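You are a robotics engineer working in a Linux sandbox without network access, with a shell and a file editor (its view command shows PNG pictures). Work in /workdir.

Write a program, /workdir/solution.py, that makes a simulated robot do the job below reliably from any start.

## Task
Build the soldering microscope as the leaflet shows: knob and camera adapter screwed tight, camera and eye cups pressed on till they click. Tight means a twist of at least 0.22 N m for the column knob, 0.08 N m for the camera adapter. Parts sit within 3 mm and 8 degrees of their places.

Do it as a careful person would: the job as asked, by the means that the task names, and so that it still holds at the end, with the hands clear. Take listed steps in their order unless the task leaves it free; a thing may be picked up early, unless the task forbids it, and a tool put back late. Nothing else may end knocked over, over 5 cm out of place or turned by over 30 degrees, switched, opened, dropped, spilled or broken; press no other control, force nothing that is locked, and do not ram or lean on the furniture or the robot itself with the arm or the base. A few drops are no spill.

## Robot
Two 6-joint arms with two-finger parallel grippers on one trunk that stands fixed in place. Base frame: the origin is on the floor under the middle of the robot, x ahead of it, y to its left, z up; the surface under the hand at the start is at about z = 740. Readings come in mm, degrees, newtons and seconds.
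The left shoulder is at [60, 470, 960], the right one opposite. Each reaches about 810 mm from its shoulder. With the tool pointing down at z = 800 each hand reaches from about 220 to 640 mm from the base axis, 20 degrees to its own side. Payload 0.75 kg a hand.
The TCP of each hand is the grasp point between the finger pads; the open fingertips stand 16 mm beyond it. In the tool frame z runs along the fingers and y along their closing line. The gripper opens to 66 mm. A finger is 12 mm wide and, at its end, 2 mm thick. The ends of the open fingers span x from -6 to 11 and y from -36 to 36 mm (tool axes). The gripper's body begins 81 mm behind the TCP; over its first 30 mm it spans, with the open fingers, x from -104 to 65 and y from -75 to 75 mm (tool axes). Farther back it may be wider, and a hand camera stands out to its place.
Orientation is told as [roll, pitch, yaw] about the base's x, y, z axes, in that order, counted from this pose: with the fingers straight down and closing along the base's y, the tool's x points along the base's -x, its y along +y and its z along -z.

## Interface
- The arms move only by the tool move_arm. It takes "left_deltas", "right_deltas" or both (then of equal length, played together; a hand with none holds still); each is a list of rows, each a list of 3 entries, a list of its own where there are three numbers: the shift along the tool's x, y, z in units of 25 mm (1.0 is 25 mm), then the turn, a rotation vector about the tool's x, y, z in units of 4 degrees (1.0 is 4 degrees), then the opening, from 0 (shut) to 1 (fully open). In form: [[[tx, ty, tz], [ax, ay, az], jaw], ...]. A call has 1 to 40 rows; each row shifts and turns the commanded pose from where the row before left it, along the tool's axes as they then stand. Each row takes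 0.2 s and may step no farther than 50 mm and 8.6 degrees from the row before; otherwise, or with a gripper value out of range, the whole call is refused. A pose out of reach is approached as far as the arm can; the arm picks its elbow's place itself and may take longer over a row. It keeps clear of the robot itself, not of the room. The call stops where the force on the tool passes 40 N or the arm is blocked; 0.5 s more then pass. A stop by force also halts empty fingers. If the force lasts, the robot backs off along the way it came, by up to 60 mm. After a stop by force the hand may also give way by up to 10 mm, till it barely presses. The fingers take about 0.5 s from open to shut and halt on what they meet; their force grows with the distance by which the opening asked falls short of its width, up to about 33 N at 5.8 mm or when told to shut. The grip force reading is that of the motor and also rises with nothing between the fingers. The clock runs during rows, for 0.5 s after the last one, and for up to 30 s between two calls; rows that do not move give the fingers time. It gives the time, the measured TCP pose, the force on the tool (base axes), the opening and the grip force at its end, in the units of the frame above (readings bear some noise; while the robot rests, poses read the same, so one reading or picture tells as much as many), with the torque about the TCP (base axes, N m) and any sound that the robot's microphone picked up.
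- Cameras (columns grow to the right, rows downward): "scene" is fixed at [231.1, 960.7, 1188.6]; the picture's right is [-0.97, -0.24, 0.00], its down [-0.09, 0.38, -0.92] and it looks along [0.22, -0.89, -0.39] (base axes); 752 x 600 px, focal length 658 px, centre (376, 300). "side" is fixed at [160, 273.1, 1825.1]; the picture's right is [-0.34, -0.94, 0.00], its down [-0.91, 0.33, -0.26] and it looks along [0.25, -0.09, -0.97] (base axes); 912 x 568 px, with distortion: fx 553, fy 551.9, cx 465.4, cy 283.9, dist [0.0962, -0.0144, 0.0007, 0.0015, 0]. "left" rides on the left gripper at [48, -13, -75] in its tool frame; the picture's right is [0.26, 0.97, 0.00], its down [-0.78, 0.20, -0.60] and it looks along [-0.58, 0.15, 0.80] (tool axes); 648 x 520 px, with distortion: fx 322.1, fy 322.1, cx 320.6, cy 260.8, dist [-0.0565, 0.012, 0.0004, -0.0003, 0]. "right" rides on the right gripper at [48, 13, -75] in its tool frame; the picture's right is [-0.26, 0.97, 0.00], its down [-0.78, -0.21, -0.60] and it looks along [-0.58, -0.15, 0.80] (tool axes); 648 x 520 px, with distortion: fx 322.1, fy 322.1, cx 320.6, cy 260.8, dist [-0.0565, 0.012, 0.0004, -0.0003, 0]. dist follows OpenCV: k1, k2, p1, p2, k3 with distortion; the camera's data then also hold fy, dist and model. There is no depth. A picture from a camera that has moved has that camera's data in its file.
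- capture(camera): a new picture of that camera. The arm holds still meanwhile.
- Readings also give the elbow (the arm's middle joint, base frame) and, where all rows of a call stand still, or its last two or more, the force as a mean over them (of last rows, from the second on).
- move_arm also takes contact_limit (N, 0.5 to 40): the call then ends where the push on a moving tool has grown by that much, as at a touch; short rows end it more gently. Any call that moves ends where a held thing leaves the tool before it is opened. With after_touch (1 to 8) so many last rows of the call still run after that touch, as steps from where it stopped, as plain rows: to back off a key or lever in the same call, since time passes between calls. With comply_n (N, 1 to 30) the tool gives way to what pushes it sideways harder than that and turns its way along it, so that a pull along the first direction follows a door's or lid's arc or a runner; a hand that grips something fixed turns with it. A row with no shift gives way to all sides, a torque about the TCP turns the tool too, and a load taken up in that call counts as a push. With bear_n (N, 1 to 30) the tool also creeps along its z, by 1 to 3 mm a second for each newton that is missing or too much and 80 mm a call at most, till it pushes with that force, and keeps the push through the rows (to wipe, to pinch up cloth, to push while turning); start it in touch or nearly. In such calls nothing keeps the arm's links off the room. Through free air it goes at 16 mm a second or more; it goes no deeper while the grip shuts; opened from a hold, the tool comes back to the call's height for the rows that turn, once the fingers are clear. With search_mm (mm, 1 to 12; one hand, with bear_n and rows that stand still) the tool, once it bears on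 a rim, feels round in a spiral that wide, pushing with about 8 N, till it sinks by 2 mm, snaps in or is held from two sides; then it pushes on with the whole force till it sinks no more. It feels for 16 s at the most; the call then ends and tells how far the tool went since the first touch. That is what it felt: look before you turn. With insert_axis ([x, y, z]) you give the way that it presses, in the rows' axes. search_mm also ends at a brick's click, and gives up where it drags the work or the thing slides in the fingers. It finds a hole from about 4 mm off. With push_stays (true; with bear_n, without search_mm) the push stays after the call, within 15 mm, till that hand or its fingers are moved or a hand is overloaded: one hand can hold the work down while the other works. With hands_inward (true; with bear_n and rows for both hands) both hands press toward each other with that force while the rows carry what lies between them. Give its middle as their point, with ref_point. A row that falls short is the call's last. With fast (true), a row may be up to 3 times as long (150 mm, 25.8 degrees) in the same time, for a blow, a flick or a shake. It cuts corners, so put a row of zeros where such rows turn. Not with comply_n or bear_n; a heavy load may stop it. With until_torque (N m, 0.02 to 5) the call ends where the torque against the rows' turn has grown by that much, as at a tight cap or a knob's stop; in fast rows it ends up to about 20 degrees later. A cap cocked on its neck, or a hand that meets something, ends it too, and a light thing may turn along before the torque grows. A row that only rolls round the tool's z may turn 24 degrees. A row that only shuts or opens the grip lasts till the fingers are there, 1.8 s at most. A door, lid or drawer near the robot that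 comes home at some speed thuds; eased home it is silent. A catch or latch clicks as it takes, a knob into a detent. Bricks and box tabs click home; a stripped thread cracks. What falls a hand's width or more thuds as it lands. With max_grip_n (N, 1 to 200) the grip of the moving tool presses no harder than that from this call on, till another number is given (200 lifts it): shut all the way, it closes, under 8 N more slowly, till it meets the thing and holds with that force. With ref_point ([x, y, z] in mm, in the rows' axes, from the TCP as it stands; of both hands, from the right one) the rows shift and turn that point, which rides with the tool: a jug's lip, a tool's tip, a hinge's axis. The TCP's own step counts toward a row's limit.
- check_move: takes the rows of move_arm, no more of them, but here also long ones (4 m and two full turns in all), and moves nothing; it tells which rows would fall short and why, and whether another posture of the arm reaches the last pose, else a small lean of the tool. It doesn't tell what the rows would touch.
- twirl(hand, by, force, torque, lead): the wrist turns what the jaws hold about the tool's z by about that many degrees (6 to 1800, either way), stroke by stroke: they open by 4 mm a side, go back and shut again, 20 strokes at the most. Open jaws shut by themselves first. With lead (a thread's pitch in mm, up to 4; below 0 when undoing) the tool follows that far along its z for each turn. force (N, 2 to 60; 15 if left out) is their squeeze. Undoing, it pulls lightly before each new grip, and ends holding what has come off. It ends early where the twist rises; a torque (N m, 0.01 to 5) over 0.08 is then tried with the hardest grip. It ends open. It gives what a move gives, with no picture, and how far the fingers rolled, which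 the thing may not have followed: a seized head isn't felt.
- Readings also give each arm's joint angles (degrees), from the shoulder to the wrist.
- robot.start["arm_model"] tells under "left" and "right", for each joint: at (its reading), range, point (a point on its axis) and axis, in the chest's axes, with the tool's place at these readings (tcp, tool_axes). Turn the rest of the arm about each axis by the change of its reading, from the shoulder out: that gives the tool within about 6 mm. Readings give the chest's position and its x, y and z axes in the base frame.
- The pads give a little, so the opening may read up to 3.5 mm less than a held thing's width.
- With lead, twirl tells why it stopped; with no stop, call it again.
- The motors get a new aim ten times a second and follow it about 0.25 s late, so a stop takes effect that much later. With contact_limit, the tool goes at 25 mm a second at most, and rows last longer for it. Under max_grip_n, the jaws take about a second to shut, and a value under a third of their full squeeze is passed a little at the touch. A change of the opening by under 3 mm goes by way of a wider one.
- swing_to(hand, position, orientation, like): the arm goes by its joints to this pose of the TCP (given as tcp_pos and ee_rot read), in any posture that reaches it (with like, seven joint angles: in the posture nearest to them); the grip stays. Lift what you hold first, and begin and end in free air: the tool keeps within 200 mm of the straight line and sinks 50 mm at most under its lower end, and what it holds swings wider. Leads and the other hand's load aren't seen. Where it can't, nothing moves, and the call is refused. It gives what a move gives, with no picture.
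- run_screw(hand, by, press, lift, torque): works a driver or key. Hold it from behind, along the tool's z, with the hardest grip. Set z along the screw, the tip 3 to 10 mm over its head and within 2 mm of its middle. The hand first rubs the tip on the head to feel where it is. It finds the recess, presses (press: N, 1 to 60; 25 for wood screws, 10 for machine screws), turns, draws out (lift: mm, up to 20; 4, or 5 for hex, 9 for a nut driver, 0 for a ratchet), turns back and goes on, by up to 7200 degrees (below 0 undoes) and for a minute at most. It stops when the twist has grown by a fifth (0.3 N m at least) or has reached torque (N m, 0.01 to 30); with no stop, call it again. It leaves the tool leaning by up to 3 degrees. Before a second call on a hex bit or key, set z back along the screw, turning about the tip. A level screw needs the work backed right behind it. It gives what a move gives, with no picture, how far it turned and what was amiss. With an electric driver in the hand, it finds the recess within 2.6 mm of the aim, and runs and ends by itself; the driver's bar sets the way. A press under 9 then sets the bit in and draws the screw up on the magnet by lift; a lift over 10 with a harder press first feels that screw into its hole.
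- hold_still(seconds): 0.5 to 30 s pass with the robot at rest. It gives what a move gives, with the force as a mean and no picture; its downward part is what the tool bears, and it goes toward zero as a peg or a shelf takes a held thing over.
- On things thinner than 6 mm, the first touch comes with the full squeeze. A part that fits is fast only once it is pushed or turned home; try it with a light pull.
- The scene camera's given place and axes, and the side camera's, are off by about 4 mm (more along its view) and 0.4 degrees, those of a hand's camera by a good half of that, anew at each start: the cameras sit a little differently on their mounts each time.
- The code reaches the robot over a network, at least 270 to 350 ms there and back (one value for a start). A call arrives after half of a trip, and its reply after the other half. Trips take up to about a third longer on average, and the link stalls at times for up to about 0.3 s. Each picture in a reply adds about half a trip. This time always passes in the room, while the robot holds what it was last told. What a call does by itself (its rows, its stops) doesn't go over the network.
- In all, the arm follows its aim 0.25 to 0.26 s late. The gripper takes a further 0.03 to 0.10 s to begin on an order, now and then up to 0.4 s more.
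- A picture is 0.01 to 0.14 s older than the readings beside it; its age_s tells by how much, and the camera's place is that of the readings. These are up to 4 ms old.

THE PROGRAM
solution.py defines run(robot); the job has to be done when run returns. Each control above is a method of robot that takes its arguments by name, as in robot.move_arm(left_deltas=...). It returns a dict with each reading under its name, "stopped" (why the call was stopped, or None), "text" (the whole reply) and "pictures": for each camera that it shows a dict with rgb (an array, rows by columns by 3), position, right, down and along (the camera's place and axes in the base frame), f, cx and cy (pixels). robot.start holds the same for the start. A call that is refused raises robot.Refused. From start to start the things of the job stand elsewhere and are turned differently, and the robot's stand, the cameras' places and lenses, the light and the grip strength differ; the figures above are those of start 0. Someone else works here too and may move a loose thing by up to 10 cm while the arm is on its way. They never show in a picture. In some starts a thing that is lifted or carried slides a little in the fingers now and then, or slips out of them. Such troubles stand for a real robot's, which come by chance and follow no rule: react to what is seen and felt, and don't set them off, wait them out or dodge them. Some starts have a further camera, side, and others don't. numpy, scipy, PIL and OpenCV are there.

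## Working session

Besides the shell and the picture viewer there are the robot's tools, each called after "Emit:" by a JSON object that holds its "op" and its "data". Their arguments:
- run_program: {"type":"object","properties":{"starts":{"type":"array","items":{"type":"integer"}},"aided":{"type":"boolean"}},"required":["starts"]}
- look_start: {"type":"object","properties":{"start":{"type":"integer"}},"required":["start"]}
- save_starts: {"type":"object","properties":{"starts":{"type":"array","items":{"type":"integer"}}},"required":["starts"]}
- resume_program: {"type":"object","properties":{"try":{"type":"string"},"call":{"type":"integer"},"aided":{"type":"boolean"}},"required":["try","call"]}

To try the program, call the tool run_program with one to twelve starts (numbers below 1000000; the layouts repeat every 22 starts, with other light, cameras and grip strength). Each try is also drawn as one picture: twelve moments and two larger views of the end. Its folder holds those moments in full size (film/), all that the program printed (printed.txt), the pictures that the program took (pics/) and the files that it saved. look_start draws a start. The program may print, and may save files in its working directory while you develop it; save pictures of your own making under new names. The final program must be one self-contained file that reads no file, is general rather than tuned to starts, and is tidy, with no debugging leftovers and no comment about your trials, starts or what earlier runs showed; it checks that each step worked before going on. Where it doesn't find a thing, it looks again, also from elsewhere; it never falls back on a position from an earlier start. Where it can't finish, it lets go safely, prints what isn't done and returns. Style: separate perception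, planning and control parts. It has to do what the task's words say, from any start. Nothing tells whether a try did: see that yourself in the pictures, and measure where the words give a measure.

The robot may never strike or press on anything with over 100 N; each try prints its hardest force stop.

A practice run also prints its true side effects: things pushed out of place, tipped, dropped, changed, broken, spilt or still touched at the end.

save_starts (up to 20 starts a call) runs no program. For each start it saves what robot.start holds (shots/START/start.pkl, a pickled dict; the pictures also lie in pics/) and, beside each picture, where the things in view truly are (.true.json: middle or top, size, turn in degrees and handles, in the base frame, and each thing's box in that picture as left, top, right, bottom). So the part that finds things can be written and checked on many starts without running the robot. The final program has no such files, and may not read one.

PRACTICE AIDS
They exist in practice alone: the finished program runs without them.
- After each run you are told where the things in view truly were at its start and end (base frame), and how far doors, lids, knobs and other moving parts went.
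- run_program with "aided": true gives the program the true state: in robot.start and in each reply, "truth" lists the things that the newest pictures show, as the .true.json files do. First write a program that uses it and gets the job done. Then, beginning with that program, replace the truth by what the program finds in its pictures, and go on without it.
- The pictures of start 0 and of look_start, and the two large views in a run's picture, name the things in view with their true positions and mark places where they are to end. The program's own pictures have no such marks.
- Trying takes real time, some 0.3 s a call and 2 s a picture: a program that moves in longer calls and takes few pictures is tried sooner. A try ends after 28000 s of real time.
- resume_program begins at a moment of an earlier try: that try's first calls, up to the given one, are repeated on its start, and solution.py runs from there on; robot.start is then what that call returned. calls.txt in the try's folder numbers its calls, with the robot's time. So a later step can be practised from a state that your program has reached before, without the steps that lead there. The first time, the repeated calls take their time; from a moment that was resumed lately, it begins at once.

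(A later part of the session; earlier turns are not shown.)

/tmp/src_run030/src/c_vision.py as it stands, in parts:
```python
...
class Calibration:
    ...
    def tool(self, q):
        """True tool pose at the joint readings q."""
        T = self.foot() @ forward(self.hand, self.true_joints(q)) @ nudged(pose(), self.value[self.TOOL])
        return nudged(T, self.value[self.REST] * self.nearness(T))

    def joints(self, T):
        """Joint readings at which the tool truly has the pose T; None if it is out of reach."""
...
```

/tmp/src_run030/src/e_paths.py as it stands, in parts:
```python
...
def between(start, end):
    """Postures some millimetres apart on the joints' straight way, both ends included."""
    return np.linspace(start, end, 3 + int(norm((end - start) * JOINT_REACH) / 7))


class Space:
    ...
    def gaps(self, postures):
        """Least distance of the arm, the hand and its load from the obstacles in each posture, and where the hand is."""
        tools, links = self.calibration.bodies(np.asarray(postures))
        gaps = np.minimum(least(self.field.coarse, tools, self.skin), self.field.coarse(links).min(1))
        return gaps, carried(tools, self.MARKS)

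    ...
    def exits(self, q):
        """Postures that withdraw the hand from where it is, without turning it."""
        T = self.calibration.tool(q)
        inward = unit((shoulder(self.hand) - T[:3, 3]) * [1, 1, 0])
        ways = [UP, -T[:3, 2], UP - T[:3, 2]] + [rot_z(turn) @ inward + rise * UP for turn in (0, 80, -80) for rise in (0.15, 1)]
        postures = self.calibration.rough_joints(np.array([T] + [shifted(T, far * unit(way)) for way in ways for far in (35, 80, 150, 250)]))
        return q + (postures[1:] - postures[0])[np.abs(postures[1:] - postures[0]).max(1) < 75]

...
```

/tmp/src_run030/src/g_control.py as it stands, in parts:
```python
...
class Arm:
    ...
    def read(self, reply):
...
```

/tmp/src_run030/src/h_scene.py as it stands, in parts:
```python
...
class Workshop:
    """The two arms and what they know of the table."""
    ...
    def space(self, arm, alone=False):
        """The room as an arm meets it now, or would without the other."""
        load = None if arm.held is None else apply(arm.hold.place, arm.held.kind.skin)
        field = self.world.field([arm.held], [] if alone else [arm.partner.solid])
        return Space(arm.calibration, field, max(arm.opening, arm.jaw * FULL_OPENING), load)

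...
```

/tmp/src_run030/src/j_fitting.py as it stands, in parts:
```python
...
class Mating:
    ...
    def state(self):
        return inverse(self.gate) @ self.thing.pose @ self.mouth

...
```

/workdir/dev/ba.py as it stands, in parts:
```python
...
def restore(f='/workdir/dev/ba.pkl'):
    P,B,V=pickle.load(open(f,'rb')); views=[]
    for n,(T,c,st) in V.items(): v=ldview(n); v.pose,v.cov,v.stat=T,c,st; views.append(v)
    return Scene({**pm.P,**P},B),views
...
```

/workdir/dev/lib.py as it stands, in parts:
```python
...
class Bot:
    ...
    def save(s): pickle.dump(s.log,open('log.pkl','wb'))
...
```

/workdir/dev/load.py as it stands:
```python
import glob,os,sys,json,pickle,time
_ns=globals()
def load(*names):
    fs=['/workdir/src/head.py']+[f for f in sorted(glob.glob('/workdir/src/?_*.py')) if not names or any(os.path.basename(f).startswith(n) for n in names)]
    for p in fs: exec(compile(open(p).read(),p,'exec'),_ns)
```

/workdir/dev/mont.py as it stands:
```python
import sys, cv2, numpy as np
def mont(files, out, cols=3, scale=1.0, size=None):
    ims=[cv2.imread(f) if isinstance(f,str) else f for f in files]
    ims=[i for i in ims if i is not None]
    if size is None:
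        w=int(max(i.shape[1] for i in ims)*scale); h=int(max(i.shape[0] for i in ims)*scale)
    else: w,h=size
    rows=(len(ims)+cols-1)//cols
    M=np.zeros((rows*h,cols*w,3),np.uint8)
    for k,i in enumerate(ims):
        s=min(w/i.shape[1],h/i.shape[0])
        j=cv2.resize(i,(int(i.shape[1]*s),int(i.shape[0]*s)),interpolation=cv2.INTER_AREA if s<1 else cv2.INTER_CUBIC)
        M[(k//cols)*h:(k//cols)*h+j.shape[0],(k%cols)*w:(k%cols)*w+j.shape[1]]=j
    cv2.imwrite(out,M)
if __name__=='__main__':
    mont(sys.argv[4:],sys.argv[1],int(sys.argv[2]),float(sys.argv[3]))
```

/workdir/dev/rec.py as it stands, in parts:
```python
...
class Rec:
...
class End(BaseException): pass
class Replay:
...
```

```bash
cd /workdir && cat src/d_detect.py
```

```text
# ======================================================================================
# Perception: finding the mat and the parts
# ======================================================================================


def is_green(colours):
    r, g, b = np.moveaxis(colours, -1, 0)
    return (g > 1.35 * r) & (g > 1.03 * b) & (g < 1.7 * b) & (g > 45)


def table_grid(spacing, z):
    """Points over the part of the table that the arms can reach: (x, y, 3)."""
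    x, y = np.meshgrid(np.arange(190, 900, spacing), np.arange(-880, 760, spacing), indexing="ij")
    return np.stack([x, y, np.full(x.shape, z)], -1).astype(float)


def find_mat(views):
    """Pose of the mat, and so of the stand on it, from the green in some views; None if there is too little."""
    spacing = 5.0
    grid = table_grid(spacing, TABLE_Z + MAT_TOP)
    votes = np.zeros(grid.shape[:2], np.float32)
    for view in views:
        uv = view.project(grid)
        colours = sample(view.image, uv)
        votes += view.inside(uv) * np.where(is_green(colours), 1.0, -1.0 * (colours.sum(-1) > 300))
    axis = np.arange(-450, 451, spacing)
    around = np.stack(np.meshgrid(axis, axis, indexing="ij"), -1)
    best = (40000 / spacing ** 2, None)
    for yaw in np.arange(-40, 40.1, 2):
        x, y = np.moveaxis(around @ rot_z(yaw)[:2, :2], -1, 0)
        shape = (x > MAT_X[0]) & (x < MAT_X[1]) & (np.abs(y) < MAT_Y) & ~((x > -87) & (x < 131) & (np.abs(y) < 84))
        score = cv2.filter2D(votes, -1, shape.astype(np.float32), borderType=cv2.BORDER_CONSTANT)
        if score.max() > best[0]:
            best = (score.max(), pose(grid.reshape(-1, 3)[score.argmax()] - MAT_TOP * UP, rot_z(yaw)))
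    return best[1]


GROUND, DARK, PALE, BLUISH, YELLOWISH, REDDISH, PURPLISH, ODD = PAINTS = range(8)
PAINT_OF = {GREEN: GROUND, WOOD: GROUND, BROWN: GROUND, BLACK: DARK, GLASS: DARK, NAVY: DARK, WHITE: PALE,
            BLUE: BLUISH, YELLOW: YELLOWISH, BRASS: YELLOWISH, RED: REDDISH}
# Mean and deviation of the logarithms of brightness, of red over green and of red over blue.
SHADES = ((GROUND, (4.76, -0.59, -0.44), (0.24, 0.06, 0.05)), (GROUND, (5.10, 0.03, 0.11), (0.22, 0.03, 0.022)),
          (DARK, (3.98, -0.03, -0.09), (0.25, 0.06, 0.06)), (DARK, (3.40, -0.28, -0.20), (0.40, 0.22, 0.18)),
          (PALE, (5.48, 0.00, 0.00), (0.15, 0.03, 0.025)), (PALE, (4.90, -0.08, -0.04), (0.28, 0.08, 0.06)),
          (BLUISH, (4.40, -0.65, -1.20), (0.45, 0.16, 0.20)), (YELLOWISH, (4.30, 0.00, 0.85), (0.50, 0.25, 0.25)),
          (YELLOWISH, (4.60, 0.27, 1.50), (0.45, 0.14, 0.35)), (REDDISH, (4.40, 0.85, 0.95), (0.40, 0.22, 0.22)),
          (PURPLISH, (4.20, 0.35, -0.40), (0.45, 0.15, 0.15)), (ODD, (4.40, -0.20, -0.10), (1.20, 1.50, 1.50)))


def paint_shares(colours):
    """The probability of each paint (first axis) for each colour."""
    r, g, b = (np.log(channel + 8, dtype=np.float32) for channel in np.moveaxis(colours, -1, 0))
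    features, shares = ((r + g + b) / 3, r - g, r - b), np.zeros((len(PAINTS),) + r.shape, np.float32)
    for paint, means, deviations in SHADES:
        distance = sum(((feature - mean) / deviation) ** 2 for feature, mean, deviation in zip(features, means, deviations))
        shares[paint] += np.exp(-0.5 * np.minimum(distance, 60)) / math.prod(deviations)
    return shares / shares.sum(0)


def paints_hit(solid, piece, normal):
    """The paint that rays met on a solid; that of mirrors is odd."""
    on_top = np.einsum("ni,ni->n", normal, solid.frames[piece, :3, 2]) > 0.9
    tops, sides = (np.array([PAINT_OF.get(tuple(colour), ODD) for colour in colours]) for colours in (solid.tops, solid.sides))
    return np.where(on_top, tops[piece], sides[piece])


class Evidence:
    """What each place of a view says for or against a yet unknown thing of each paint being there.

    Votes lie on a pinhole grid of half the picture's resolution; what is known to be there, on one of a quarter.
    """

    def __init__(self, view, world, without=()):
        self.view, self.focal, self.half = view, view.focal[0] / 2, (view.size * 0.135).astype(int) * 2
        x, y = np.meshgrid(*(np.arange(-half, half) + 0.5 for half in self.half))
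        rays = np.stack([x, y, np.full(x.shape, self.focal)], -1) @ view.pose[:3, :3].T
        uv = view.project(view.eye + rays)
        colours = sample(cv2.GaussianBlur(view.image, (3, 3), 0.7), uv)
        self.rays = unit(rays[::2, ::2] + rays[1::2, 1::2]).astype(np.float32)
        blocked = np.isfinite(view.blocked_depth(self.rays.reshape(-1, 3))).reshape(self.rays.shape[:2])
        blocked = cv2.dilate((blocked | ~view.inside(uv[::2, ::2], 1)).astype(np.uint8), np.ones((3, 3)))
        self.depth = np.where(blocked, 0, np.inf).astype(np.float32)
        x, y, _ = np.moveaxis(apply(inverse(world.mat.pose), view.eye + self.rays * (
            (TABLE_Z - view.eye[2]) / np.minimum(self.rays[..., 2:], -1e-3))), -1, 0)
        on_bench = (x > BENCH_X[0]) & (x < BENCH_X[1]) & (np.abs(y) < BENCH_Y) & (self.depth > 0)
        self.known = np.repeat(~on_bench[None], len(PAINTS), 0)
        self.known[GROUND], self.known[ODD], self.shares = True, False, None
        for thing in world.things():
            if thing is not world.mat and thing not in without:
                self.explain(thing.solid, thing is world.leaflet)
        for solid in world.clutter:
            self.explain(solid)
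        bare = on_bench & np.isinf(self.depth)
        expected = np.where((ground_height(x, y) > 0)[bare, None], GREEN, WOOD)
        gain = np.median(colours[::2, ::2][bare] / expected, 0) if bare.sum() > 300 else view.gain
        self.shares = (paint_shares(colours / gain) * 100).astype(np.uint8)
        self.votes = np.zeros((len(PAINTS), 2 * self.half[1] + 1, 2 * self.half[0]), np.int8)
        self.count_votes(0, len(self.depth))

    def count_votes(self, first, last):
        known = self.known[:, first:last].repeat(2, 1).repeat(2, 2)
        shares = self.shares[:, 2 * first:2 * last].astype(np.float32)
        against = shares * (known * np.float32(0.9) + np.float32(0.35))
        votes = shares * ~known - (against.sum(0) - against)
        votes[ODD] = np.maximum(votes[PALE], 0.45 * votes[DARK])
        self.votes[:, 2 * first:2 * last] = votes

    def explain(self, solid, patterned=False):
        """Takes in that a solid is there: it hides what lies behind it, and its paints say nothing new."""
        centre = solid.frames[:, :3, 3].mean(0)
        radius = (np.linalg.norm(solid.frames[:, :3, 3] - centre, axis=1) + solid.reach).max()
        towards = (centre - self.view.eye).astype(np.float32)
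        near = self.rays @ towards > math.sqrt(max(towards @ towards - radius ** 2, 0))
        if not near.any():
            return
        depth, piece, normal = solid.cast(self.view.eye, self.rays[near].astype(float))
        self.depth[near] = np.minimum(self.depth[near], depth * (self.rays[near] @ self.view.pose[:3, 2]))
        paints, shown = paints_hit(solid, piece, normal), np.zeros(near.shape, np.uint8)
        for paint in PAINTS[DARK:ODD]:
            shown[near] = (patterned | (paints == ODD) | (paints == paint)) & (piece >= 0)
            self.known[paint] |= cv2.dilate(shown, np.ones((3, 3))) > 0
        if self.shares is not None:
            rows = np.nonzero(near.any(1))[0]
            self.count_votes(max(rows[0] - 1, 0), min(rows[-1] + 2, len(near)))

    def cells(self, x, y, z):
        """Cells of the votes for points in the camera's frame; hidden points get a cell without votes, -1."""
        scale = np.float32(self.focal) / np.maximum(z, 1)
        column, row = (np.clip(p * scale + np.float32(half), 0, 2 * half - 1).astype(np.int32) for p, half in zip((x, y), self.half))
        shown = (z < self.depth.take((row >> 1) * int(self.half[0]) + (column >> 1))) & (z > 20)
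        return (row * int(2 * self.half[0]) + column + 1) * shown - 1

    def cells_at(self, points):
        T = inverse(self.view.pose).astype(np.float32)
        return self.cells(*(T[:3, :3] @ points.reshape(-1, 3).T.astype(np.float32) + T[:3, 3:])).reshape(points.shape[:-1])

    def weight(self, points):
        """How much the view counts at some places: it goes with the pixels that a thing there covers."""
        return np.minimum((self.focal * 2 / np.linalg.norm(points - self.view.eye, axis=-1)) ** 2, 2.0)


class Looks:
    """How a kind at rest looks from above: for each direction, visible points, their paints and the area they fill.

    Mirrors that face the ground look like it, and are left out.
    """

    def __init__(self, kind, rest, count=90):
        self.kind, self.rest, self.is_upright = kind, rest, rest[2, 2] > 0.99
        self.turns_matter = not (kind.is_round and abs(rest[2, 2]) > 0.99)
        self.directions = np.array([rot_z(137.5 * k) @ [math.sqrt(1 - z * z), 0, z] for k, z in enumerate(np.linspace(0.99, 0.2, 40))])
        centred = pose(-rest @ kind.middle, rest)
        solid, skin = kind.solid.placed(centred), apply(centred, kind.skin)
        cloud, points, paints, areas = np.c_[np.arange(600) / 600, np.arange(600) * 0.618034 % 1], [], [], []
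        for direction in self.directions:
            axes, eye = swing(UP, direction)[:, :2], direction * 8 * kind.radius
            low, size = (skin @ axes).min(0), np.ptp(skin @ axes, axis=0)
            rays = unit((low + cloud * size) @ axes.T - eye)
            depth, piece, normal = solid.cast(eye, rays)
            paint, reflected = paints_hit(solid, piece, normal), 2 * (normal @ direction) * normal[:, 2] - direction[2]
            hits = np.nonzero((piece >= 0) & ((paint != ODD) | (reflected > -0.1)))[0]
            chosen = hits[np.linspace(0, len(hits) - 1, count).astype(int)]
            points.append((eye + rays[chosen] * depth[chosen, None]).T)
            paints.append(paint[chosen])
            areas.append(size.prod() * len(hits) / len(cloud))
        self.points, self.paints, self.areas = np.array(points, np.float32), np.array(paints), np.array(areas)
        self.feet = skin[np.argsort(skin[:, 2])[:len(skin) // 2:math.ceil(len(skin) / 500)]]

    def facing(self, directions):
        return (directions @ self.directions.T).argmax(-1)


@functools.cache
def looks_of(kind):
    return [Looks(kind, rest) for rest in kind.rests]


class Guess:
    """A kind in one of its rests at a place on the bench; a state is x, y, yaw and the tilt off the mat's edge."""

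    def __init__(self, looks, state, score=0.0, lift=0.0):
        self.looks, self.kind, self.state, self.score, self.lift = looks, looks.kind, np.array(state, float), score, lift
        self.refined, self.age, self.share = False, -1, 0.0
        self.fitted, self.support, self.is_rivalled = None, 1.0, False

    @property
    def worth(self):
        return self.score * min(max(self.support - 0.3, 0.0) / 0.6, 1.0) * (1.0 if self.looks.is_upright else 0.9)

    def rivals(self):
        """Guesses that the same thing lies at the same place in another rest."""
        rivals = [Guess(looks, self.state + (0, 0, turn, 0), self.score, self.lift) for looks in looks_of(self.kind)
                  if looks is not self.looks for turn in range(0, 180 if looks.turns_matter else 1, 30)]
        for guess in (self, *rivals):
            guess.is_rivalled = True
        return rivals

    def placements(self, states):
        """Middles and axes, in the mat's frame, of the thing set down in some states."""
        x, y = self.state[:2]
        beyond = (MAT_X[0] - x, x - MAT_X[1], -MAT_Y - y, y - MAT_Y)
        edge = ((0, -1, 0), (0, 1, 0), (1, 0, 0), (-1, 0, 0))[int(np.argmax(beyond))]
        upright = turns_about(UP, states[:, 2])
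        feet = self.looks.feet @ upright.transpose(0, 2, 1)
        astride = np.ptp(ground_height(feet[..., 0] * 1.1 + states[:, :1], feet[..., 1] * 1.1 + states[:, 1:2]), axis=1) > 0
        axes = turns_about(edge, np.clip(states[:, 3], 0, 32) * astride * (max(beyond) > -0.4 * self.kind.radius)) @ upright
        feet = self.looks.feet @ axes.transpose(0, 2, 1)
        floor = ground_height(feet[..., 0] * 0.97 + states[:, :1], feet[..., 1] * 0.97 + states[:, 1:2])
        return np.c_[states[:, :2], (floor - feet[..., 2]).max(1) + self.lift], axes

    def pose_in(self, mat):
        middles, axes = self.placements(self.state[None])
        return mat @ pose(middles[0], axes[0] @ self.looks.rest) @ pose(-self.kind.middle)

    def rate(self, states, evidence, mat):
        """The area that the thing explains in each state, summed over the views, and the most that it could."""
        looks, (middles, axes) = self.looks, self.placements(states)
        middles, axes = apply(mat, middles), mat[:3, :3] @ axes
        total, most = np.zeros(len(states)), np.zeros(len(states))
        for sight in evidence:
            T, facing = inverse(sight.view.pose), looks.facing(np.einsum("ni,nij->nj", sight.view.eye - middles, axes))
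            points = (T[:3, :3] @ axes).astype(np.float32) @ looks.points[facing] + apply(T, middles)[..., None].astype(np.float32)
            cells = sight.cells(*points.transpose(1, 0, 2))
            weight = looks.areas[facing] * sight.weight(middles.mean(0))
            total += weight * sight.votes.take(cells + looks.paints[facing] * sight.votes[0].size).sum(1) / cells.shape[1] / 100
            most += weight * (cells >= 0).mean(1)
        return total, most

    def refine(self, evidence, mat, wander, first, rounds=7):
        """Searches round the state, at first among `first` states spread by `wander`."""
        random = np.random.default_rng(1)
        wander = np.array(wander, float) * [1, 1, self.looks.turns_matter, 1]
        states = np.r_[self.state[None], self.state + random.uniform(-1, 1, (first, 4)) * wander]
        states[1::3, 2] += 180 * (wander[2] > 0 and self.kind is not LEAFLET)
        steps = np.minimum(wander * 0.6, [25, 25, 12, 7])
        for round_ in range(rounds):
            scores, most = self.rate(states, evidence, mat)
            order = np.argsort(-scores)
            best = states[order[:max(2, 10 - 2 * round_)]]
            states = np.r_[best, best[np.arange(48) % len(best)] + random.normal(size=(48, 4)) * steps * 0.72 ** round_]
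        self.state, self.score, self.share, self.refined = best[0], scores[order[0]], scores[order[0]] / (most[order[0]] + 1), True


class Finder:
    """Finds things on the bench in a set of views: the guess that explains most is taken first."""

    CELL, LEVELS, LEAST_SHARE, LEAST_SUPPORT = 5.0, 17, 0.15, 0.5

    def __init__(self, views, world, without=()):
        self.world, self.mat = world, world.mat.pose
        self.evidence = [Evidence(view, world, without) for view in views]
        self.xs, self.ys = np.arange(BENCH_X[0] - 70, 420, self.CELL), np.arange(-BENCH_Y - 70, BENCH_Y + 70, self.CELL)

    def near(self, place, radius):
        """The views that show something round a place of the bench from close enough."""
        ring = apply(self.mat, np.array([(*place, ground_height(*place) + 15)]) + radius * corners((-1, 0, 1), (-1, 0, 1), (0,)))
        shown = [(sight.weight(ring[4]), sight) for sight in self.evidence if (sight.cells_at(ring) >= 0).any()]
        shown.sort(key=lambda entry: -entry[0])
        return [sight for weight, sight in shown[:12] if weight > 0.15 * shown[0][0]]

    def best_views(self, thing, count):
        points = apply(thing.pose, thing.kind.skin[::7])
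        sights = sorted(self.evidence, key=lambda sight: -(sight.cells_at(points) >= 0).mean() ** 2 * sight.weight(thing.middle))
        return [sight.view for sight in sights[:count]]

    def volume(self, levels, columns=None):
        """Summed votes, in tenths, for each paint in the cells over the bench: (x, y, level, paint)."""
        x, y = np.meshgrid(self.xs, self.ys, indexing="ij")
        columns = np.ones(x.shape, bool) if columns is None else columns
        floor = np.stack([x, y, ground_height(x, y)], -1)[columns]
        points = apply(self.mat, floor[:, None] + np.outer(np.arange(levels) + 0.5, UP * self.CELL)).astype(np.float32)
        summed = np.zeros(points.shape[:2] + (len(PAINTS),), np.float32)
        for sight in self.evidence:
            weight = sight.weight(points[:, 0]).astype(np.float32) / 100
            shown = np.nonzero((sight.cells_at(points[:, [0, -1]]) >= 0).any(1) & (weight > 0.002))[0]
            votes = sight.votes.reshape(len(PAINTS), -1).T.copy()
            summed[shown] += votes.take(sight.cells_at(points[shown]), 0) * weight[shown, None, None]
        votes = np.full(x.shape + summed.shape[1:], -15, np.int8)
        votes[columns] = np.clip(summed * 10, -15, 127)
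        return votes

    def accept(self, solid, patterned=False):
        for sight in self.evidence:
            sight.explain(solid, patterned)

    def find_leaflet(self):
        guess, fits = Guess(Looks(LEAFLET, np.eye(3), 300), (380, 0, 0, 0)), []
        for wander in ((130, 420, 45, 0), (40, 40, 30, 0)):
            guess.refine(self.evidence, self.mat, wander, 120, 5)
        if guess.share > self.LEAST_SHARE:
            for change in ((0, 0, 0, 0), (-15, 0, 8, 0), (-15, 0, -8, 0)):
                leaflet = Thing(LEAFLET, Guess(guess.looks, guess.state + change).pose_in(self.mat), spread((12, 12, 0), (0, 0, 4)))
                fit = Fit(self.best_views(leaflet, 8), [leaflet], self.world).run(rough=False)
                fits.append((fit.support(leaflet), len(fits), leaflet.pose))
            self.world.leaflet.pose = max(fits)[2]
            self.accept(self.world.leaflet.solid, True)

    def find_cloths(self):
        """Wide yellow or purple patches become clutter."""
        votes = self.volume(3)[:, :, 2]
        for paint in (YELLOWISH, PURPLISH):
            patches = cv2.morphologyEx((votes[..., paint] > 0).astype(np.uint8), cv2.MORPH_CLOSE, np.ones((3, 3)))
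            count, labels, stats, _ = cv2.connectedComponentsWithStats(cv2.morphologyEx(patches, cv2.MORPH_OPEN, np.ones((3, 3))))
            for label in range(1, count):
                if stats[label, cv2.CC_STAT_AREA] * self.CELL ** 2 > 5000:
                    rows, columns = np.nonzero(labels == label)
                    strips = [(self.xs[rows[rows // 3 == k]], self.ys[columns[rows // 3 == k]]) for k in np.unique(rows // 3)]
                    boxes = [box((x.min() - 3, x.max() + 3), (y.min() - 3, y.max() + 3), (0, 20), YELLOW) for x, y in strips]
                    self.world.clutter.append(Solid.of(sum(boxes, [])).placed(self.mat))
                    self.accept(self.world.clutter[-1])

    def first_guesses(self, kinds):
        """Places where each kind, in each of its rests, roughly agrees with the votes over the bench."""
        x, y = np.meshgrid(self.xs, self.ys, indexing="ij")
        filled = (self.volume(3)[..., DARK:PURPLISH].max((2, 3)) > 0).astype(np.uint8)
        votes = self.volume(self.LEVELS, cv2.dilate(filled, np.ones((7, 7))) > 0)
        seeds = (cv2.dilate(filled, np.ones((7, 7))) > 0) & (x > BENCH_X[0]) & (x < 350) & (np.abs(y) < BENCH_Y)
        strides = np.array(votes.strides) // votes.itemsize
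        origins, guesses = np.argwhere(seeds) @ strides[:2], []
        for looks in itertools.chain(*map(looks_of, kinds)):
            facing = looks.facing(np.array([(0, 0, 1), (0.6, 0, 0.8), (-0.3, 0.52, 0.8), (-0.3, -0.52, 0.8)]))
            points, paints = np.hstack(looks.points[facing, :, ::6]).T, looks.paints[facing, ::6].ravel()
            for lift in (0.0, WASHER_PROPS)[:1 + (looks.kind is WASHER)]:
                scores, yaws, by_yaw = np.full(x.shape, -1e9, np.float32), np.zeros(x.shape), []
                for yaw in range(0, 360 if looks.turns_matter else 1, 15):
                    cells = np.rint((points @ rot_z(yaw).T + (lift - looks.feet[0, 2]) * UP) / self.CELL - UP / 2).astype(int)
                    cells[:, 2] = np.clip(cells[:, 2], 0, self.LEVELS - 1)
                    found = votes.take((cells @ strides[:3] + paints)[:, None] + origins, mode="clip")
                    by_yaw.append(found.sum(0, dtype=np.int16) / (10 * len(found)))
                scores[seeds], yaws[seeds] = np.max(by_yaw, 0), 15 * np.argmax(by_yaw, 0)
                peaks = (scores > 0.0) & (scores >= cv2.dilate(scores, np.ones((7, 7))))
                guesses += [Guess(looks, (x[i, j], y[i, j], yaws[i, j], 0), (1.5 * scores[i, j] + 0.5) * looks.areas[facing].mean(), lift)
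                            for i, j in np.argwhere(peaks)]
        return guesses

    def rate(self, guess, age):
        sights, guess.age = self.near(guess.state[:2], 0.6 * guess.kind.radius), age
        if guess.refined:
            guess.refine(sights, self.mat, (0, 0, 0, 0), 0, 1)
        else:
            guess.refine(sights, self.mat, (7, 7, 15, 25), 70)

    def fit(self, guess):
        """Fits a guess to the edges in the views that show it best."""
        thing = Thing(guess.kind, guess.pose_in(self.mat), spread((2, 2, 0.7), (3, 3, 5)))
        if is_level(thing, self.mat):
            thing.cov = spread((2, 2, 0.4), (0.5, 0.5, 5))
        guess.support = Fit(self.best_views(thing, 4), [thing], self.world).run(rough=False).support(thing)
        guess.fitted = thing.pose

    def find(self, things):
        """Gives a pose to as many of the things as can be found; returns for each of those its guess."""
        missing, found = list(things), {}
        guesses = self.first_guesses(dict.fromkeys(thing.kind for thing in things))
        while guesses and missing:
            best = max(guesses, key=lambda guess: guess.worth)
            if best.age < len(found):
                self.rate(best, len(found))
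            elif best.fitted is None:
                self.fit(best)
            elif not best.is_rivalled and (best.support < 0.8 or not best.looks.is_upright):
                guesses += best.rivals()
            else:
                thing = next(thing for thing in missing if thing.kind is best.kind)
                thing.pose, found[thing] = best.fitted, best
                missing.remove(thing)
                self.accept(thing.solid)
                kinds, covered = {thing.kind for thing in missing}, apply(inverse(self.mat) @ thing.pose, thing.kind.skin)
                guesses = [g for g in guesses if g.kind in kinds and norm(g.state[:2] - best.state[:2]) > 12
                           and np.abs(covered[:, :2] - g.state[:2]).sum(1).min() > 7]
            if best in guesses and (best.share < self.LEAST_SHARE or best.support < self.LEAST_SUPPORT):
                guesses.remove(best)
        return found
```

```bash
cd /workdir && grep -n -B6 -A6 "SETBACK" runs/030_start21/notes.txt | cut -c1-220 | head -90; cat dev/state.py dev/c.py | head -80
```

```text
312-669 slid (-0.1 0.4 -29.2) h 2.4 (0.1 -0.2 0.0) F (0.7 -1.9 -0.3) 
313-670 pressed (-0.1 -0.2 -33.0) h -1.4 (-0.1 -0.1 -0.2) F (-2.3 -0.6 4.9) 
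314-675 left T( -2 -4  0)[137/156 bg 249/352 | 218/260 bg 424/467] ring:-4/0 focu:-4/0 knob:-27/0z965 (-0.1 -0.5 -31.8) h -0.2 (-0.1 0.1 0.0) F (7.7 3.2 -3.4) 
315-675 DONE 11 zoom body
316-675 == prism head right False 58.0 0.0
317-678 inspect T(  2-35  0)[24/260 bg 285/315] eye cup [0 0] camera adapter [65 82] eyepiece [0 0]
318:678 SETBACK the prism head is not where it was
319-686 searched []
320-686 == prism head right True 29.6 46.2
321-688 inspect T( -2 -4  0)[226/260 bg 316/355] eye cup [58 60] camera adapter [58 72] eyepiece [0 0]
322-691 inspect T( -2 -4  0)[213/260 bg 266/344 | 235/260 bg 209/241]
323-692 in (-0.2 0.1 -0.2) 
324-693 shut 29.6 29.5
--
335-713 == camera adapter right False 31.3 60.0
336-716 inspect T( -2 -3  0)[107/150 bg 0/0] eye cup [0 0] eyepiece [0 0] camera [0 0]
337-719 inspect T( -2 -3  0)[150/205 bg 0/0 | 111/152 bg 0/0]
338-720 in (0.6 0.5 -0.8) 
339-721 shut 31.3 31.0
340-723 held T( -1 -3  0)[122/160 bg 0/0] (-0.1 0.1 0.3 -0.2 -0.1 0.3)
341:723 SETBACK the right arm finds no free way
342:726 SETBACK the right arm finds no free way
343:729 SETBACK the right arm finds no free way
344:732 SETBACK the right arm finds no free way
345-732 GAVE UP the camera adapter could not be fitted
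346-735 CRASH Traceback (most recent call last):
347-  File "/workdir/dev/drv.py", line 19, in chain_
348-    try: b.do(step); checkpoint(b,f'{i}done'); note('DONE',i,step.kind.name)
349-         ~~~~^^^^^^
350-  File "/workdir/src/k_job.py", line 95, in do
# dev-only: checkpoints of the Workshop for resume_program
import pickle,load as L
import sys,types
def kinds(): return {v.name:v for v in L._ns.values() if isinstance(v,L._ns['Kind'])}
class P(pickle.Pickler):
    def persistent_id(s,o):
        if isinstance(o,L._ns['Kind']): return o.name
        if type(o).__name__ in('Rec','Replay'): return 'robot'
        if type(o).__name__=='Field': return 'field'
def save(ws,name):
    robot=ws.shop.robot; n=getattr(robot,'base',0)+len(robot.log)-1
    with open(f'state_{name}.pk','wb') as f: P(f).dump(ws)
    open('states.txt','a').write(f'{name} {n}\n')
    import time; open('times.txt','a').write(f'{name} {n} wall {time.time()-robot.t0:.0f} calls {robot.t:.0f} cpu {time.process_time():.0f}\n')
def restore(path,robot):
    K=kinds()
    class U(pickle.Unpickler):
        def persistent_load(s,i): return robot if i=='robot' else None if i=='field' else K[i]
        def find_class(s,m,n): return getattr(robot,'Refused',KeyError) if n.endswith('Refused') else super().find_class(m,n)
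    w=U(open(path,'rb')).load()
    for t in [w.world.mat,w.world.stand,w.world.leaflet]+w.world.parts:
        if 'bearer' not in t.__dict__: t.bearer,t.riders,t.shunned=None,[],[]
        t.__dict__.setdefault('is_caught',False)
        t.__dict__.setdefault('seat',None)
    for a in w.arms.values(): a.sounds=[]
    w.world.map_fixtures()
    for s,n in zip(w.steps,L._ns['leaflet_steps']()): s.__dict__.update({k:v for k,v in n.__dict__.items() if k not in('on','thing')})
    for s in w.steps:
        t=s.thing
        if t is not None and t.seated and t.seat is None:
            n=L._ns; g=s.goal(w.world)
            if g[:3,2]@t.pose[:3,2]<0: g=g@n['pose'](2*t.kind.middle*n['UP'],n['rot_x'](180))
            t.seat=n['inverse'](t.bearer.pose)@g@n['pose'](t.kind.mouth)
    return w
import os; os.environ['OMP_NUM_THREADS']='1'; os.environ['OPENBLAS_NUM_THREADS']='1'
import sys; sys.path.insert(0,'/workdir/dev')
import load as L; L.load(); globals().update({k:v for k,v in L._ns.items() if not k.startswith('_')})
from rec import *
from mont import mont
cv2.setNumThreads(1)
np.set_printoptions(precision=2,suppress=True,linewidth=200)
def TT(r,h):
    a,b,c=r[h+'_ee_rot']; return pose(r[h+'_tcp_pos'],rot_z(c)@rot_y(b)@rot_x(a)@TOOL_DOWN)
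def fmt(a,w=6,p=2): return ''.join(f'{x:{w}.{p}f}' for x in a)
import json
def truth(s):
    seen={}
    for f in sorted(glob.glob(f'/workdir/shots/{s%22}/pics/*.true.json')):
        for t in json.load(open(f))['things']: seen[(t['name'],tuple(t['centre']))]=t
    return list(seen.values())
def kind_of(n): return [k for k in KIT if k.name in n and not(k is CAMERA)][0]
import state
def vs_truth(th):
    r=Rec.current; tr=r and r.truth
    tr=tr and (tr['things'] if isinstance(tr,dict) else tr)
    c=[np.array(t['centre']) for t in tr or [] if th is not None and th.pose is not None and th.kind.name in t['name'] and th.kind is not CAMERA]
    return 'T(%s)'%fmt(min((th.middle-x for x in c),key=norm),3,0) if c else ''
class FIT: last=None; count=0
def yaws(arm=None):
    r=Rec.current
    if r is None: return ''
    if arm is not None:
        FIT.count+=1
        if r.truth is None or not(FIT.count%4==0 or arm.stopped): return ''
        r.capture(camera=arm.hand)
    return ' '.join(f"{n[:4]}:{x['yaw']+90:.0f}/{x['tilt']}"+(f"z{x['centre'][2]:.0f}" if n in('knob','adapter') else '') for n in ('ring light','focus','head','knob','adapter') for x in r.truth or [] if n in x['name'] and x['centre'][2]>830)
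def tell(m,what,*a): note(what,m.thing,*a,m.state[:3,3],f"h {m.height:.1f}",vec_of(m.state[:3,:3]),"F",m.arm.force,(m.arm.stopped or "")[:60],*m.arm.sounds[-2:])
def note(*a):
    out=[]; th=None
    for x in a:
        if x is FIT: x=FIT.last
        if isinstance(x,Thing): th=x
        elif isinstance(x,Fit): out.append(vs_truth(th)+'['+' | '.join(('%d/%d '%tuple(x.tally([th],[v])) if th else '')+'bg %d/%d'%tuple(x.tally([t for t in x.things if t is not th],[v])) for v in x.views)+']')
        elif isinstance(x,np.ndarray): out.append('('+' '.join(f'{v:.1f}' for v in x.ravel())+')')
        elif isinstance(x,float): out.append(f'{x:.1f}')
        else: out.append(str(x))
    r=Rec.current
    open('notes.txt','a').write((f'{r.base+len(r.log)-1} ' if r else '')+' '.join(out)+'\n')
def checkpoint(ws,name,extra=None):
    ws.extra=extra; state.save(ws,name)
```

```bash
cd /workdir && cat dev/rp.py dev/rec.py | head -120; cat runs/030_start21/states.txt; for s in 1 2 8; do grep -n -B4 -A3 "no free way" runs/030_start$s/notes.txt | cut -c1-200; echo; done
```

```text
from c import *
# rp.py RUN state step last : replays a step offline against the recorded replies
run,name,step,last=sys.argv[1],sys.argv[2],int(sys.argv[3]),int(sys.argv[4])
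d='/workdir/runs/'+run; base=int(dict(l.split() for l in open(d+'/states.txt'))[name])
os.makedirs('/tmp/rp',exist_ok=True); os.chdir('/tmp/rp'); open('notes.txt','w').close(); open('log.pk','w').close()
rp=Replay(d,base); rp.L=rp.L[:last+1]
r=Rec(rp,base); b=state.restore(d+f'/state_{name}.pk',r); with_overlays()
old=Workshop.interpret
def new(s,*a,**k):
    f=old(s,*a,**k)
    note('   ',rp.i,*[f"{t.kind.name[:5]} {fmt(apply(inverse(t.bearer.pose),t.pose[:3,3])[:2] if t.bearer.kind is STAND else t.pose[:2,3]-t.bearer.pose[:2,3],5,1)} y{yaw_of(t.pose):.1f} {f.tally([t])}" for t in f.things if t.seated and t.kind in(ZOOM,FOCUS_ARM,HEAD)])
    return f
Workshop.interpret=new
try: b.do(b.steps[step])
except End: pass
print(open('notes.txt').read())
# dev-only: records calls, replays them offline
import pickle,time,glob,json,cv2,numpy as np,os
class Rec:
    current=None
    def __init__(s,robot,base=0): Rec.current=s; s._last=('start',{}); s.t0=time.time(); s.base=base; s._r=robot; s.start=robot.start; s.Refused=robot.Refused; s.log=[('start',{},s._strip(robot.start),0)]; s.t=0; s.truth=None; s.t0=time.time()
    def _strip(s,r):
        o={k:v for k,v in r.items() if k!='pictures'}
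        o['pictures']={c:{**p,'rgb':cv2.imencode('.png',np.asarray(p['rgb']),[cv2.IMWRITE_PNG_COMPRESSION,1])[1]} for c,p in (r.get('pictures') or {}).items()}
        with open('log.pk','ab') as f: pickle.dump((getattr(s,'_last',('start',{})),o),f)
        return None
    def __getattr__(s,n):
        f=getattr(s._r,n)
        def g(**k):
            t=time.time(); r=f(**k); s.t+=time.time()-t; s.truth=r.get('truth') if n=='capture' else s.truth; s._last=(n,k); s.log.append((n,time.time()-t,s._strip(r))); return r
        return g
def readlog(d,pics=True):
    out=[]
    with open(d+'/log.pk','rb') as f:
        while True:
            try: (n,k),r=pickle.load(f)
            except EOFError: return out
            out.append((n,k,r))
def unpack(r): return {**r,'pictures':{c:{**p,'rgb':cv2.imdecode(p['rgb'],1)} for c,p in r['pictures'].items()}}
class End(BaseException): pass
class Replay:
    class Refused(Exception): pass
    def __init__(s,d,i=0): s.L=readlog(d); s.start=unpack(s.L[0][2]); s.i=i
    def __getattr__(s,n):
        def g(**k):
            j=s.i+1
            if n=='capture':
                while j<len(s.L) and s.L[j][0]!='capture': j+=1
            elif j<len(s.L) and s.L[j][0]=='capture': return unpack([l for l in s.L[:j] if l[0]!='capture'][-1][2])
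            if j>=len(s.L): raise End()
            s.i=j; return unpack(s.L[j][2])
        return g
stock 58
0done 120
1done 149
2done 195
3done 227
4done 257
5done 309
6done 341
7done 378
8done 427
9done 461
10done 642
11done 675
12done 713
367-774 inspect T( -1 -1  0)[179/198 bg 260/260 | 113/125 bg 354/379]
368-775 in (-0.8 -0.6 -0.2) 
369-776 shut 29.7 28.6
370-778 held T( -1 -1 -0)[219/245 bg 260/260] (-0.8 -0.8 0.1 -0.4 -0.1 1.1)
371:778 SETBACK the left arm finds no free way
372-784 down (0.1 1.4 1.0 0.1 -0.2 0.4) (-2.7 3.3 7.7)
373-788 inspect T( -0 -2  0)[165/185 bg 345/354] eye cup [127 133] eye cup [0 0]
374-788 == eyepiece left True 29.7 100.0

105-265 inspect T(  0  2 -0)[178/260 bg 142/147 | 231/260 bg 419/451]
106-266 in (-0.5 -0.3 -0.0) 
107-267 shut 27.4 27.4
108-269 held T(  0  2 -0)[197/260 bg 89/93] (0.5 0.0 -0.0 0.2 0.0 -0.2)
109:269 SETBACK the right arm finds no free way
110:272 SETBACK the right arm finds no free way
111:275 SETBACK the right arm finds no free way
112-281 down (1.5 -0.7 0.3 0.2 -0.4 0.0) (-5.6 1.4 1.5)
113-285 inspect T( -1  2  0)[203/260 bg 25/25] eye cup [0 0] prism head [0 0] eyepiece [0 0]
114-285 == ring light right True 39.6 50.0

43-141 inspect T(  0 -1 -0)[67/103 bg 50/50 | 78/105 bg 0/0]
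44-142 in (-0.9 -0.4 1.1) 
45-143 shut 15.8 15.0
46-145 held T(  1 -1  0)[76/92 bg 55/55] (0.5 0.3 -1.4 -0.6 -0.3 -0.8)
47:145 SETBACK the right arm finds no free way
48-150 SLIP 0.76 0.88 (-0.1 -0.1 -0.4 -1.7 0.3 0.4)
49-151 down (2.7 0.8 0.9 0.3 -0.3 -0.1) (-3.2 3.7 5.7)
50-155 inspect T(  0 -1  1)[75/103 bg 56/56] camera adapter [0 0] spacer sleeve [14 14] prism head [0 0]
--
359-796 left T( -1 -2  0)[198/238 bg 665/795 | 174/187 bg 530/686] ring:0/0 focu:1/0 head:2/0 knob:62/0z965 adap:-37/0z1012 (-0.2 -0.1 -21.2) h 0.1 (-0.5 -0.3 -0.3) F (-0.7 1.6 -2.8) 
360-796 DONE 15 eyepiece
361-796 == eyepiece right True 29.7 59.9
362-799 inspect T( -1 -1  1)[0/0 bg 881/1046] eye cup [27 31] eye cup [0 0]
363:799 SETBACK the right arm finds no free way
364-799 == eyepiece right True 29.7 28.9
365-800 inspect T( -1 -1  1)[0/0 bg 793/1028] eye cup [25 30] eye cup [0 0]
366:800 SETBACK the right arm finds no free way
367-800 == eyepiece right True 29.7 31.3
368-801 inspect T( -1 -1  1)[0/0 bg 747/1028] eye cup [25 30] eye cup [0 0]
369-806 inspect T( -1 -1  1)[109/143 bg 166/208 | 0/0 bg 324/415]
```

```bash
cd /workdir && cat > dev/nf.py <<'EOF'
from c import *
# nf.py RUN state step last : replays and explains "no free way"
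run,name,step,last=sys.argv[1],sys.argv[2],int(sys.argv[3]),int(sys.argv[4])
d='/workdir/runs/'+run; base=int(dict(l.split() for l in open(d+'/states.txt'))[name])
os.makedirs('/tmp/rp',exist_ok=True); os.chdir('/tmp/rp'); open('notes.txt','w').close(); open('log.pk','w').close()
rp=Replay(d,base); rp.L=rp.L[:last+1]
r=Rec(rp,base); b=state.restore(d+f'/state_{name}.pk',r)
old=Workshop.go
def new(s,arm,tools):
    try: return old(s,arm,tools)
    except Setback as e:
        sp=s.space(arm); print(rp.i,e,'q',arm.q,'gap',sp.gap(arm.q),'partner',arm.partner.q,'tool',arm.tool[:3,3],arm.tool[:3,2])
        for T in tools:
            q=arm.calibration.joints(T); print('  goal',T[:3,3],T[:3,2],q,None if q is None else sp.gap(q))
        for x in sp.exits(arm.q): print('   exit',x,arm.calibration.tool(x)[:3,3]-arm.tool[:3,3],np.round(sp.gaps(between(arm.q,x))[0][:14]))
        state.save(b,'nf'); pickle.dump((arm.hand,tools),open('nf.pk','wb'))
        raise End()
Workshop.go=new
try: b.do(b.steps[step])
except End: pass
print(open('notes.txt').read())
EOF
python dev/nf.py 030_start21 12done 13 724 2>&1 | cut -c1-200 | head -40
```

```text
723 the right arm finds no free way q [ 17.3   63.34  49.41 -52.94  15.05  56.43] gap 25.0 partner [-21.99  -8.07  84.02  -0.24  91.94  -0.29] tool [ 773.3  -303.3   822.66] [ 0.85  0.06 -0.52]
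  goal [409.49  51.5  814.21] [ 0.83  0.24 -0.5 ] [ 69.35  53.13  73.97 -85.86  45.01 113.99] 25.0
  goal [409.49  51.5  834.21] [ 0.83  0.24 -0.5 ] [ 69.36  50.69  74.46 -83.87  45.3  111.22] 25.0
  goal [409.49  51.5  864.21] [ 0.83  0.24 -0.5 ] [ 69.39  47.26  74.67 -80.68  45.92 106.74] 25.0
   exit [ 17.32  59.57  49.97 -44.72  17.33  47.9 ] [ 0.05 -0.12 35.04] [25. 25. 25. 25. 25. 25. 25. 25. 25.]
   exit [ 17.34  55.63  48.85 -35.79  21.41  38.49] [ 0.13 -0.3  80.08] [25. 25. 25. 25. 25. 25. 25. 25. 25. 25. 25. 25. 25. 25.]
   exit [ 17.37  51.97  42.39 -25.95  30.45  27.67] [  0.25  -0.61 150.1 ] [25. 25. 25. 25. 25. 25. 25. 25. 25. 25. 25. 25. 25. 25.]
   exit [ 17.99  54.27  64.27 -75.79  12.72  80.17] [-30.06  -1.81  18.03] [25. 25. 25. 25. 25. 25. 25. 25. 25. 25. 25. 25. 25. 25.]
   exit [ 19.    44.69  78.62 -97.88  13.03 103.26] [-68.66  -4.29  41.21] [25. 25. 25. 25. 25. 25. 25. 25. 25. 25. 25. 25. 25. 25.]
   exit [  20.9    31.47   95.9  -112.18   15.39  119.07] [-128.59   -8.32   77.36] [25. 25. 25. 25. 25. 25. 25. 25. 25. 25. 25. 25. 25. 25.]
   exit [  24.65   13.37  114.49 -108.58   18.41  117.67] [-214.02  -14.18  129.16] [25. 25. 25. 25. 25. 25. 25. 25. 25. 25. 25. 25. 25. 25.]
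   exit [ 17.7   55.69  58.75 -59.09  14.31  62.92] [-17.22  -1.1   30.5 ] [25. 25. 25. 25. 25. 25. 25. 25. 25. 25. 25. 25. 25. 25.]
   exit [ 18.25  47.12  67.64 -61.09  14.55  65.21] [-39.31  -2.6   69.74] [25. 25. 25. 25. 25. 25. 25. 25. 25. 25. 25. 25. 25. 25.]
   exit [ 19.2   35.33  77.14 -55.6   16.58  59.91] [-73.63  -5.05 130.8 ] [25. 25. 25. 25. 25. 25. 25. 25. 25. 25. 25. 25. 25. 25.]
   exit [ 20.8   20.78  84.11 -42.51  23.03  46.61] [-122.6    -8.68  218.06] [25. 25. 25. 25. 25. 25. 25. 25. 25. 25. 25. 25. 25. 25.]
   exit [ 17.51  54.65  66.3  -87.17  11.79  91.54] [-33.94  -7.58   5.07] [25. 25. 25. 25. 25. 25. 25. 25. 25. 25. 25. 25. 25. 25.]
   exit [  17.82   46.1    82.61 -123.12   13.7   128.41] [-77.55 -17.58  11.55] [25. 25. 25. 25. 25. 25. 25. 25. 25. 25. 25. 25. 25. 25.]
   exit [ 17.46  54.5   62.37 -67.92  12.89  71.87] [-24.21  -5.48  24.74] [25. 25. 25. 25. 25. 25. 25. 25. 25. 25. 25. 25. 25. 25.]
   exit [ 17.68  44.87  74.85 -81.05  12.14  85.39] [-55.3  -12.64  56.55] [25. 25. 25. 25. 25. 25. 25. 25. 25. 25. 25. 25. 25. 25.]
   exit [ 18.09  31.41  89.43 -86.58  12.31  91.23] [-103.56  -23.91  106.1 ] [25. 25. 25. 25. 25. 25. 25. 25. 25. 25. 25. 25. 25. 25.]
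   exit [ 18.85  13.34 103.76 -70.53  13.94  75.17] [-172.36  -40.2   177.02] [25. 25. 25. 25. 25. 25. 25. 25. 25. 25. 25. 25. 25. 25.]
   exit [ 13.89  60.85  53.43 -49.92  11.68  51.98] [  1.84 -34.53   5.14] [25. 25. 25. 25. 25. 25. 25. 25. 25. 25.]
   exit [  9.4   58.61  56.6  -35.88   8.33  35.92] [  4.24 -79.01  11.75] [25. 25. 25. 25. 25. 25. 25. 25. 25. 25. 25. 25. 25. 25.]
   exit [  2.31  56.93  57.8   13.01   7.87 -16.25] [   7.98 -148.37   21.99] [25. 25. 25. 25. 25. 25. 25. 25. 25. 25. 25. 25. 25. 25.]
   exit [ 14.88  59.18  52.82 -45.21  13.96  47.55] [  1.35 -24.77  24.74] [25. 25. 25. 25. 25. 25. 25. 25. 25. 25. 25.]
   exit [ 11.71  54.72  55.28 -30.99  13.93  31.82] [  3.09 -56.66  56.54] [25. 25. 25. 25. 25. 25. 25. 25. 25. 25. 25. 25. 25. 25.]
   exit [ 6.69 49.6  55.35 -9.58 17.44  8.2 ] [   5.82 -106.33  105.95] [25. 25. 25. 25. 25. 25. 25. 25. 25. 25. 25. 25. 25. 25.]
   exit [-0.55 46.72 47.06  5.95 28.95 -9.67] [   9.73 -177.3   176.48] [25. 25. 25. 25. 25. 25. 25. 25. 25. 25. 25. 25. 25. 25.]
   exit [ 20.76  61.91  51.32 -60.02  17.32  65.12] [-13.59  31.86   5.24] [25. 25. 25. 25. 25. 25. 25. 25. 25.]
   exit [ 25.24  60.95  51.95 -64.    21.02  71.11] [-31.03  72.76  11.98] [25. 25. 25. 25. 25. 25. 25. 25. 25. 25. 25. 25. 25. 25.]
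   exit [ 32.16  61.44  48.92 -63.79  27.91  73.57] [-58.12 136.33  22.48] [25. 25. 25. 25. 25. 25. 25. 25. 25. 25. 25. 25. 25. 22.]
   exit [ 41.62  68.35  32.11 -56.57  41.01  67.81] [-96.71 227.04  37.49] [25. 25. 25. 25. 25. 25. 25. 25. 25. 25. 25. 25. 25. 22.]
   exit [ 19.78  59.95  51.3  -53.33  17.78  57.76] [-9.68 22.71 24.81] [25. 25. 25. 25. 25. 25. 25. 25.]
   exit [ 22.99  56.46  51.91 -51.77  21.96  57.22] [-22.11  51.88  56.72] [25. 25. 25. 25. 25. 25. 25. 25. 25. 25. 25. 25. 25. 25.]
   exit [ 28.    53.08  48.83 -47.77  29.93  54.18] [-41.42  97.2  106.34] [25. 25. 25. 25. 25. 25. 25. 25. 25. 25. 25. 25. 25. 25.]
   exit [ 35.04  54.88  31.86 -41.23  46.03  46.6 ] [-68.95 161.87 177.19] [25. 25. 25. 25. 25. 25. 25. 25. 25. 25. 25. 25. 25. 25.]
713 == camera adapter right False 31.3 60.0
716 inspect T( -2 -3  0)[107/150 bg 0/0] eye cup [0 0] eyepiece [0 0] camera [0 0]
719 inspect T( -2 -3  0)[150/205 bg 0/0 | 111/152 bg 0/0]
720 in (0.6 0.5 -0.8) 
```

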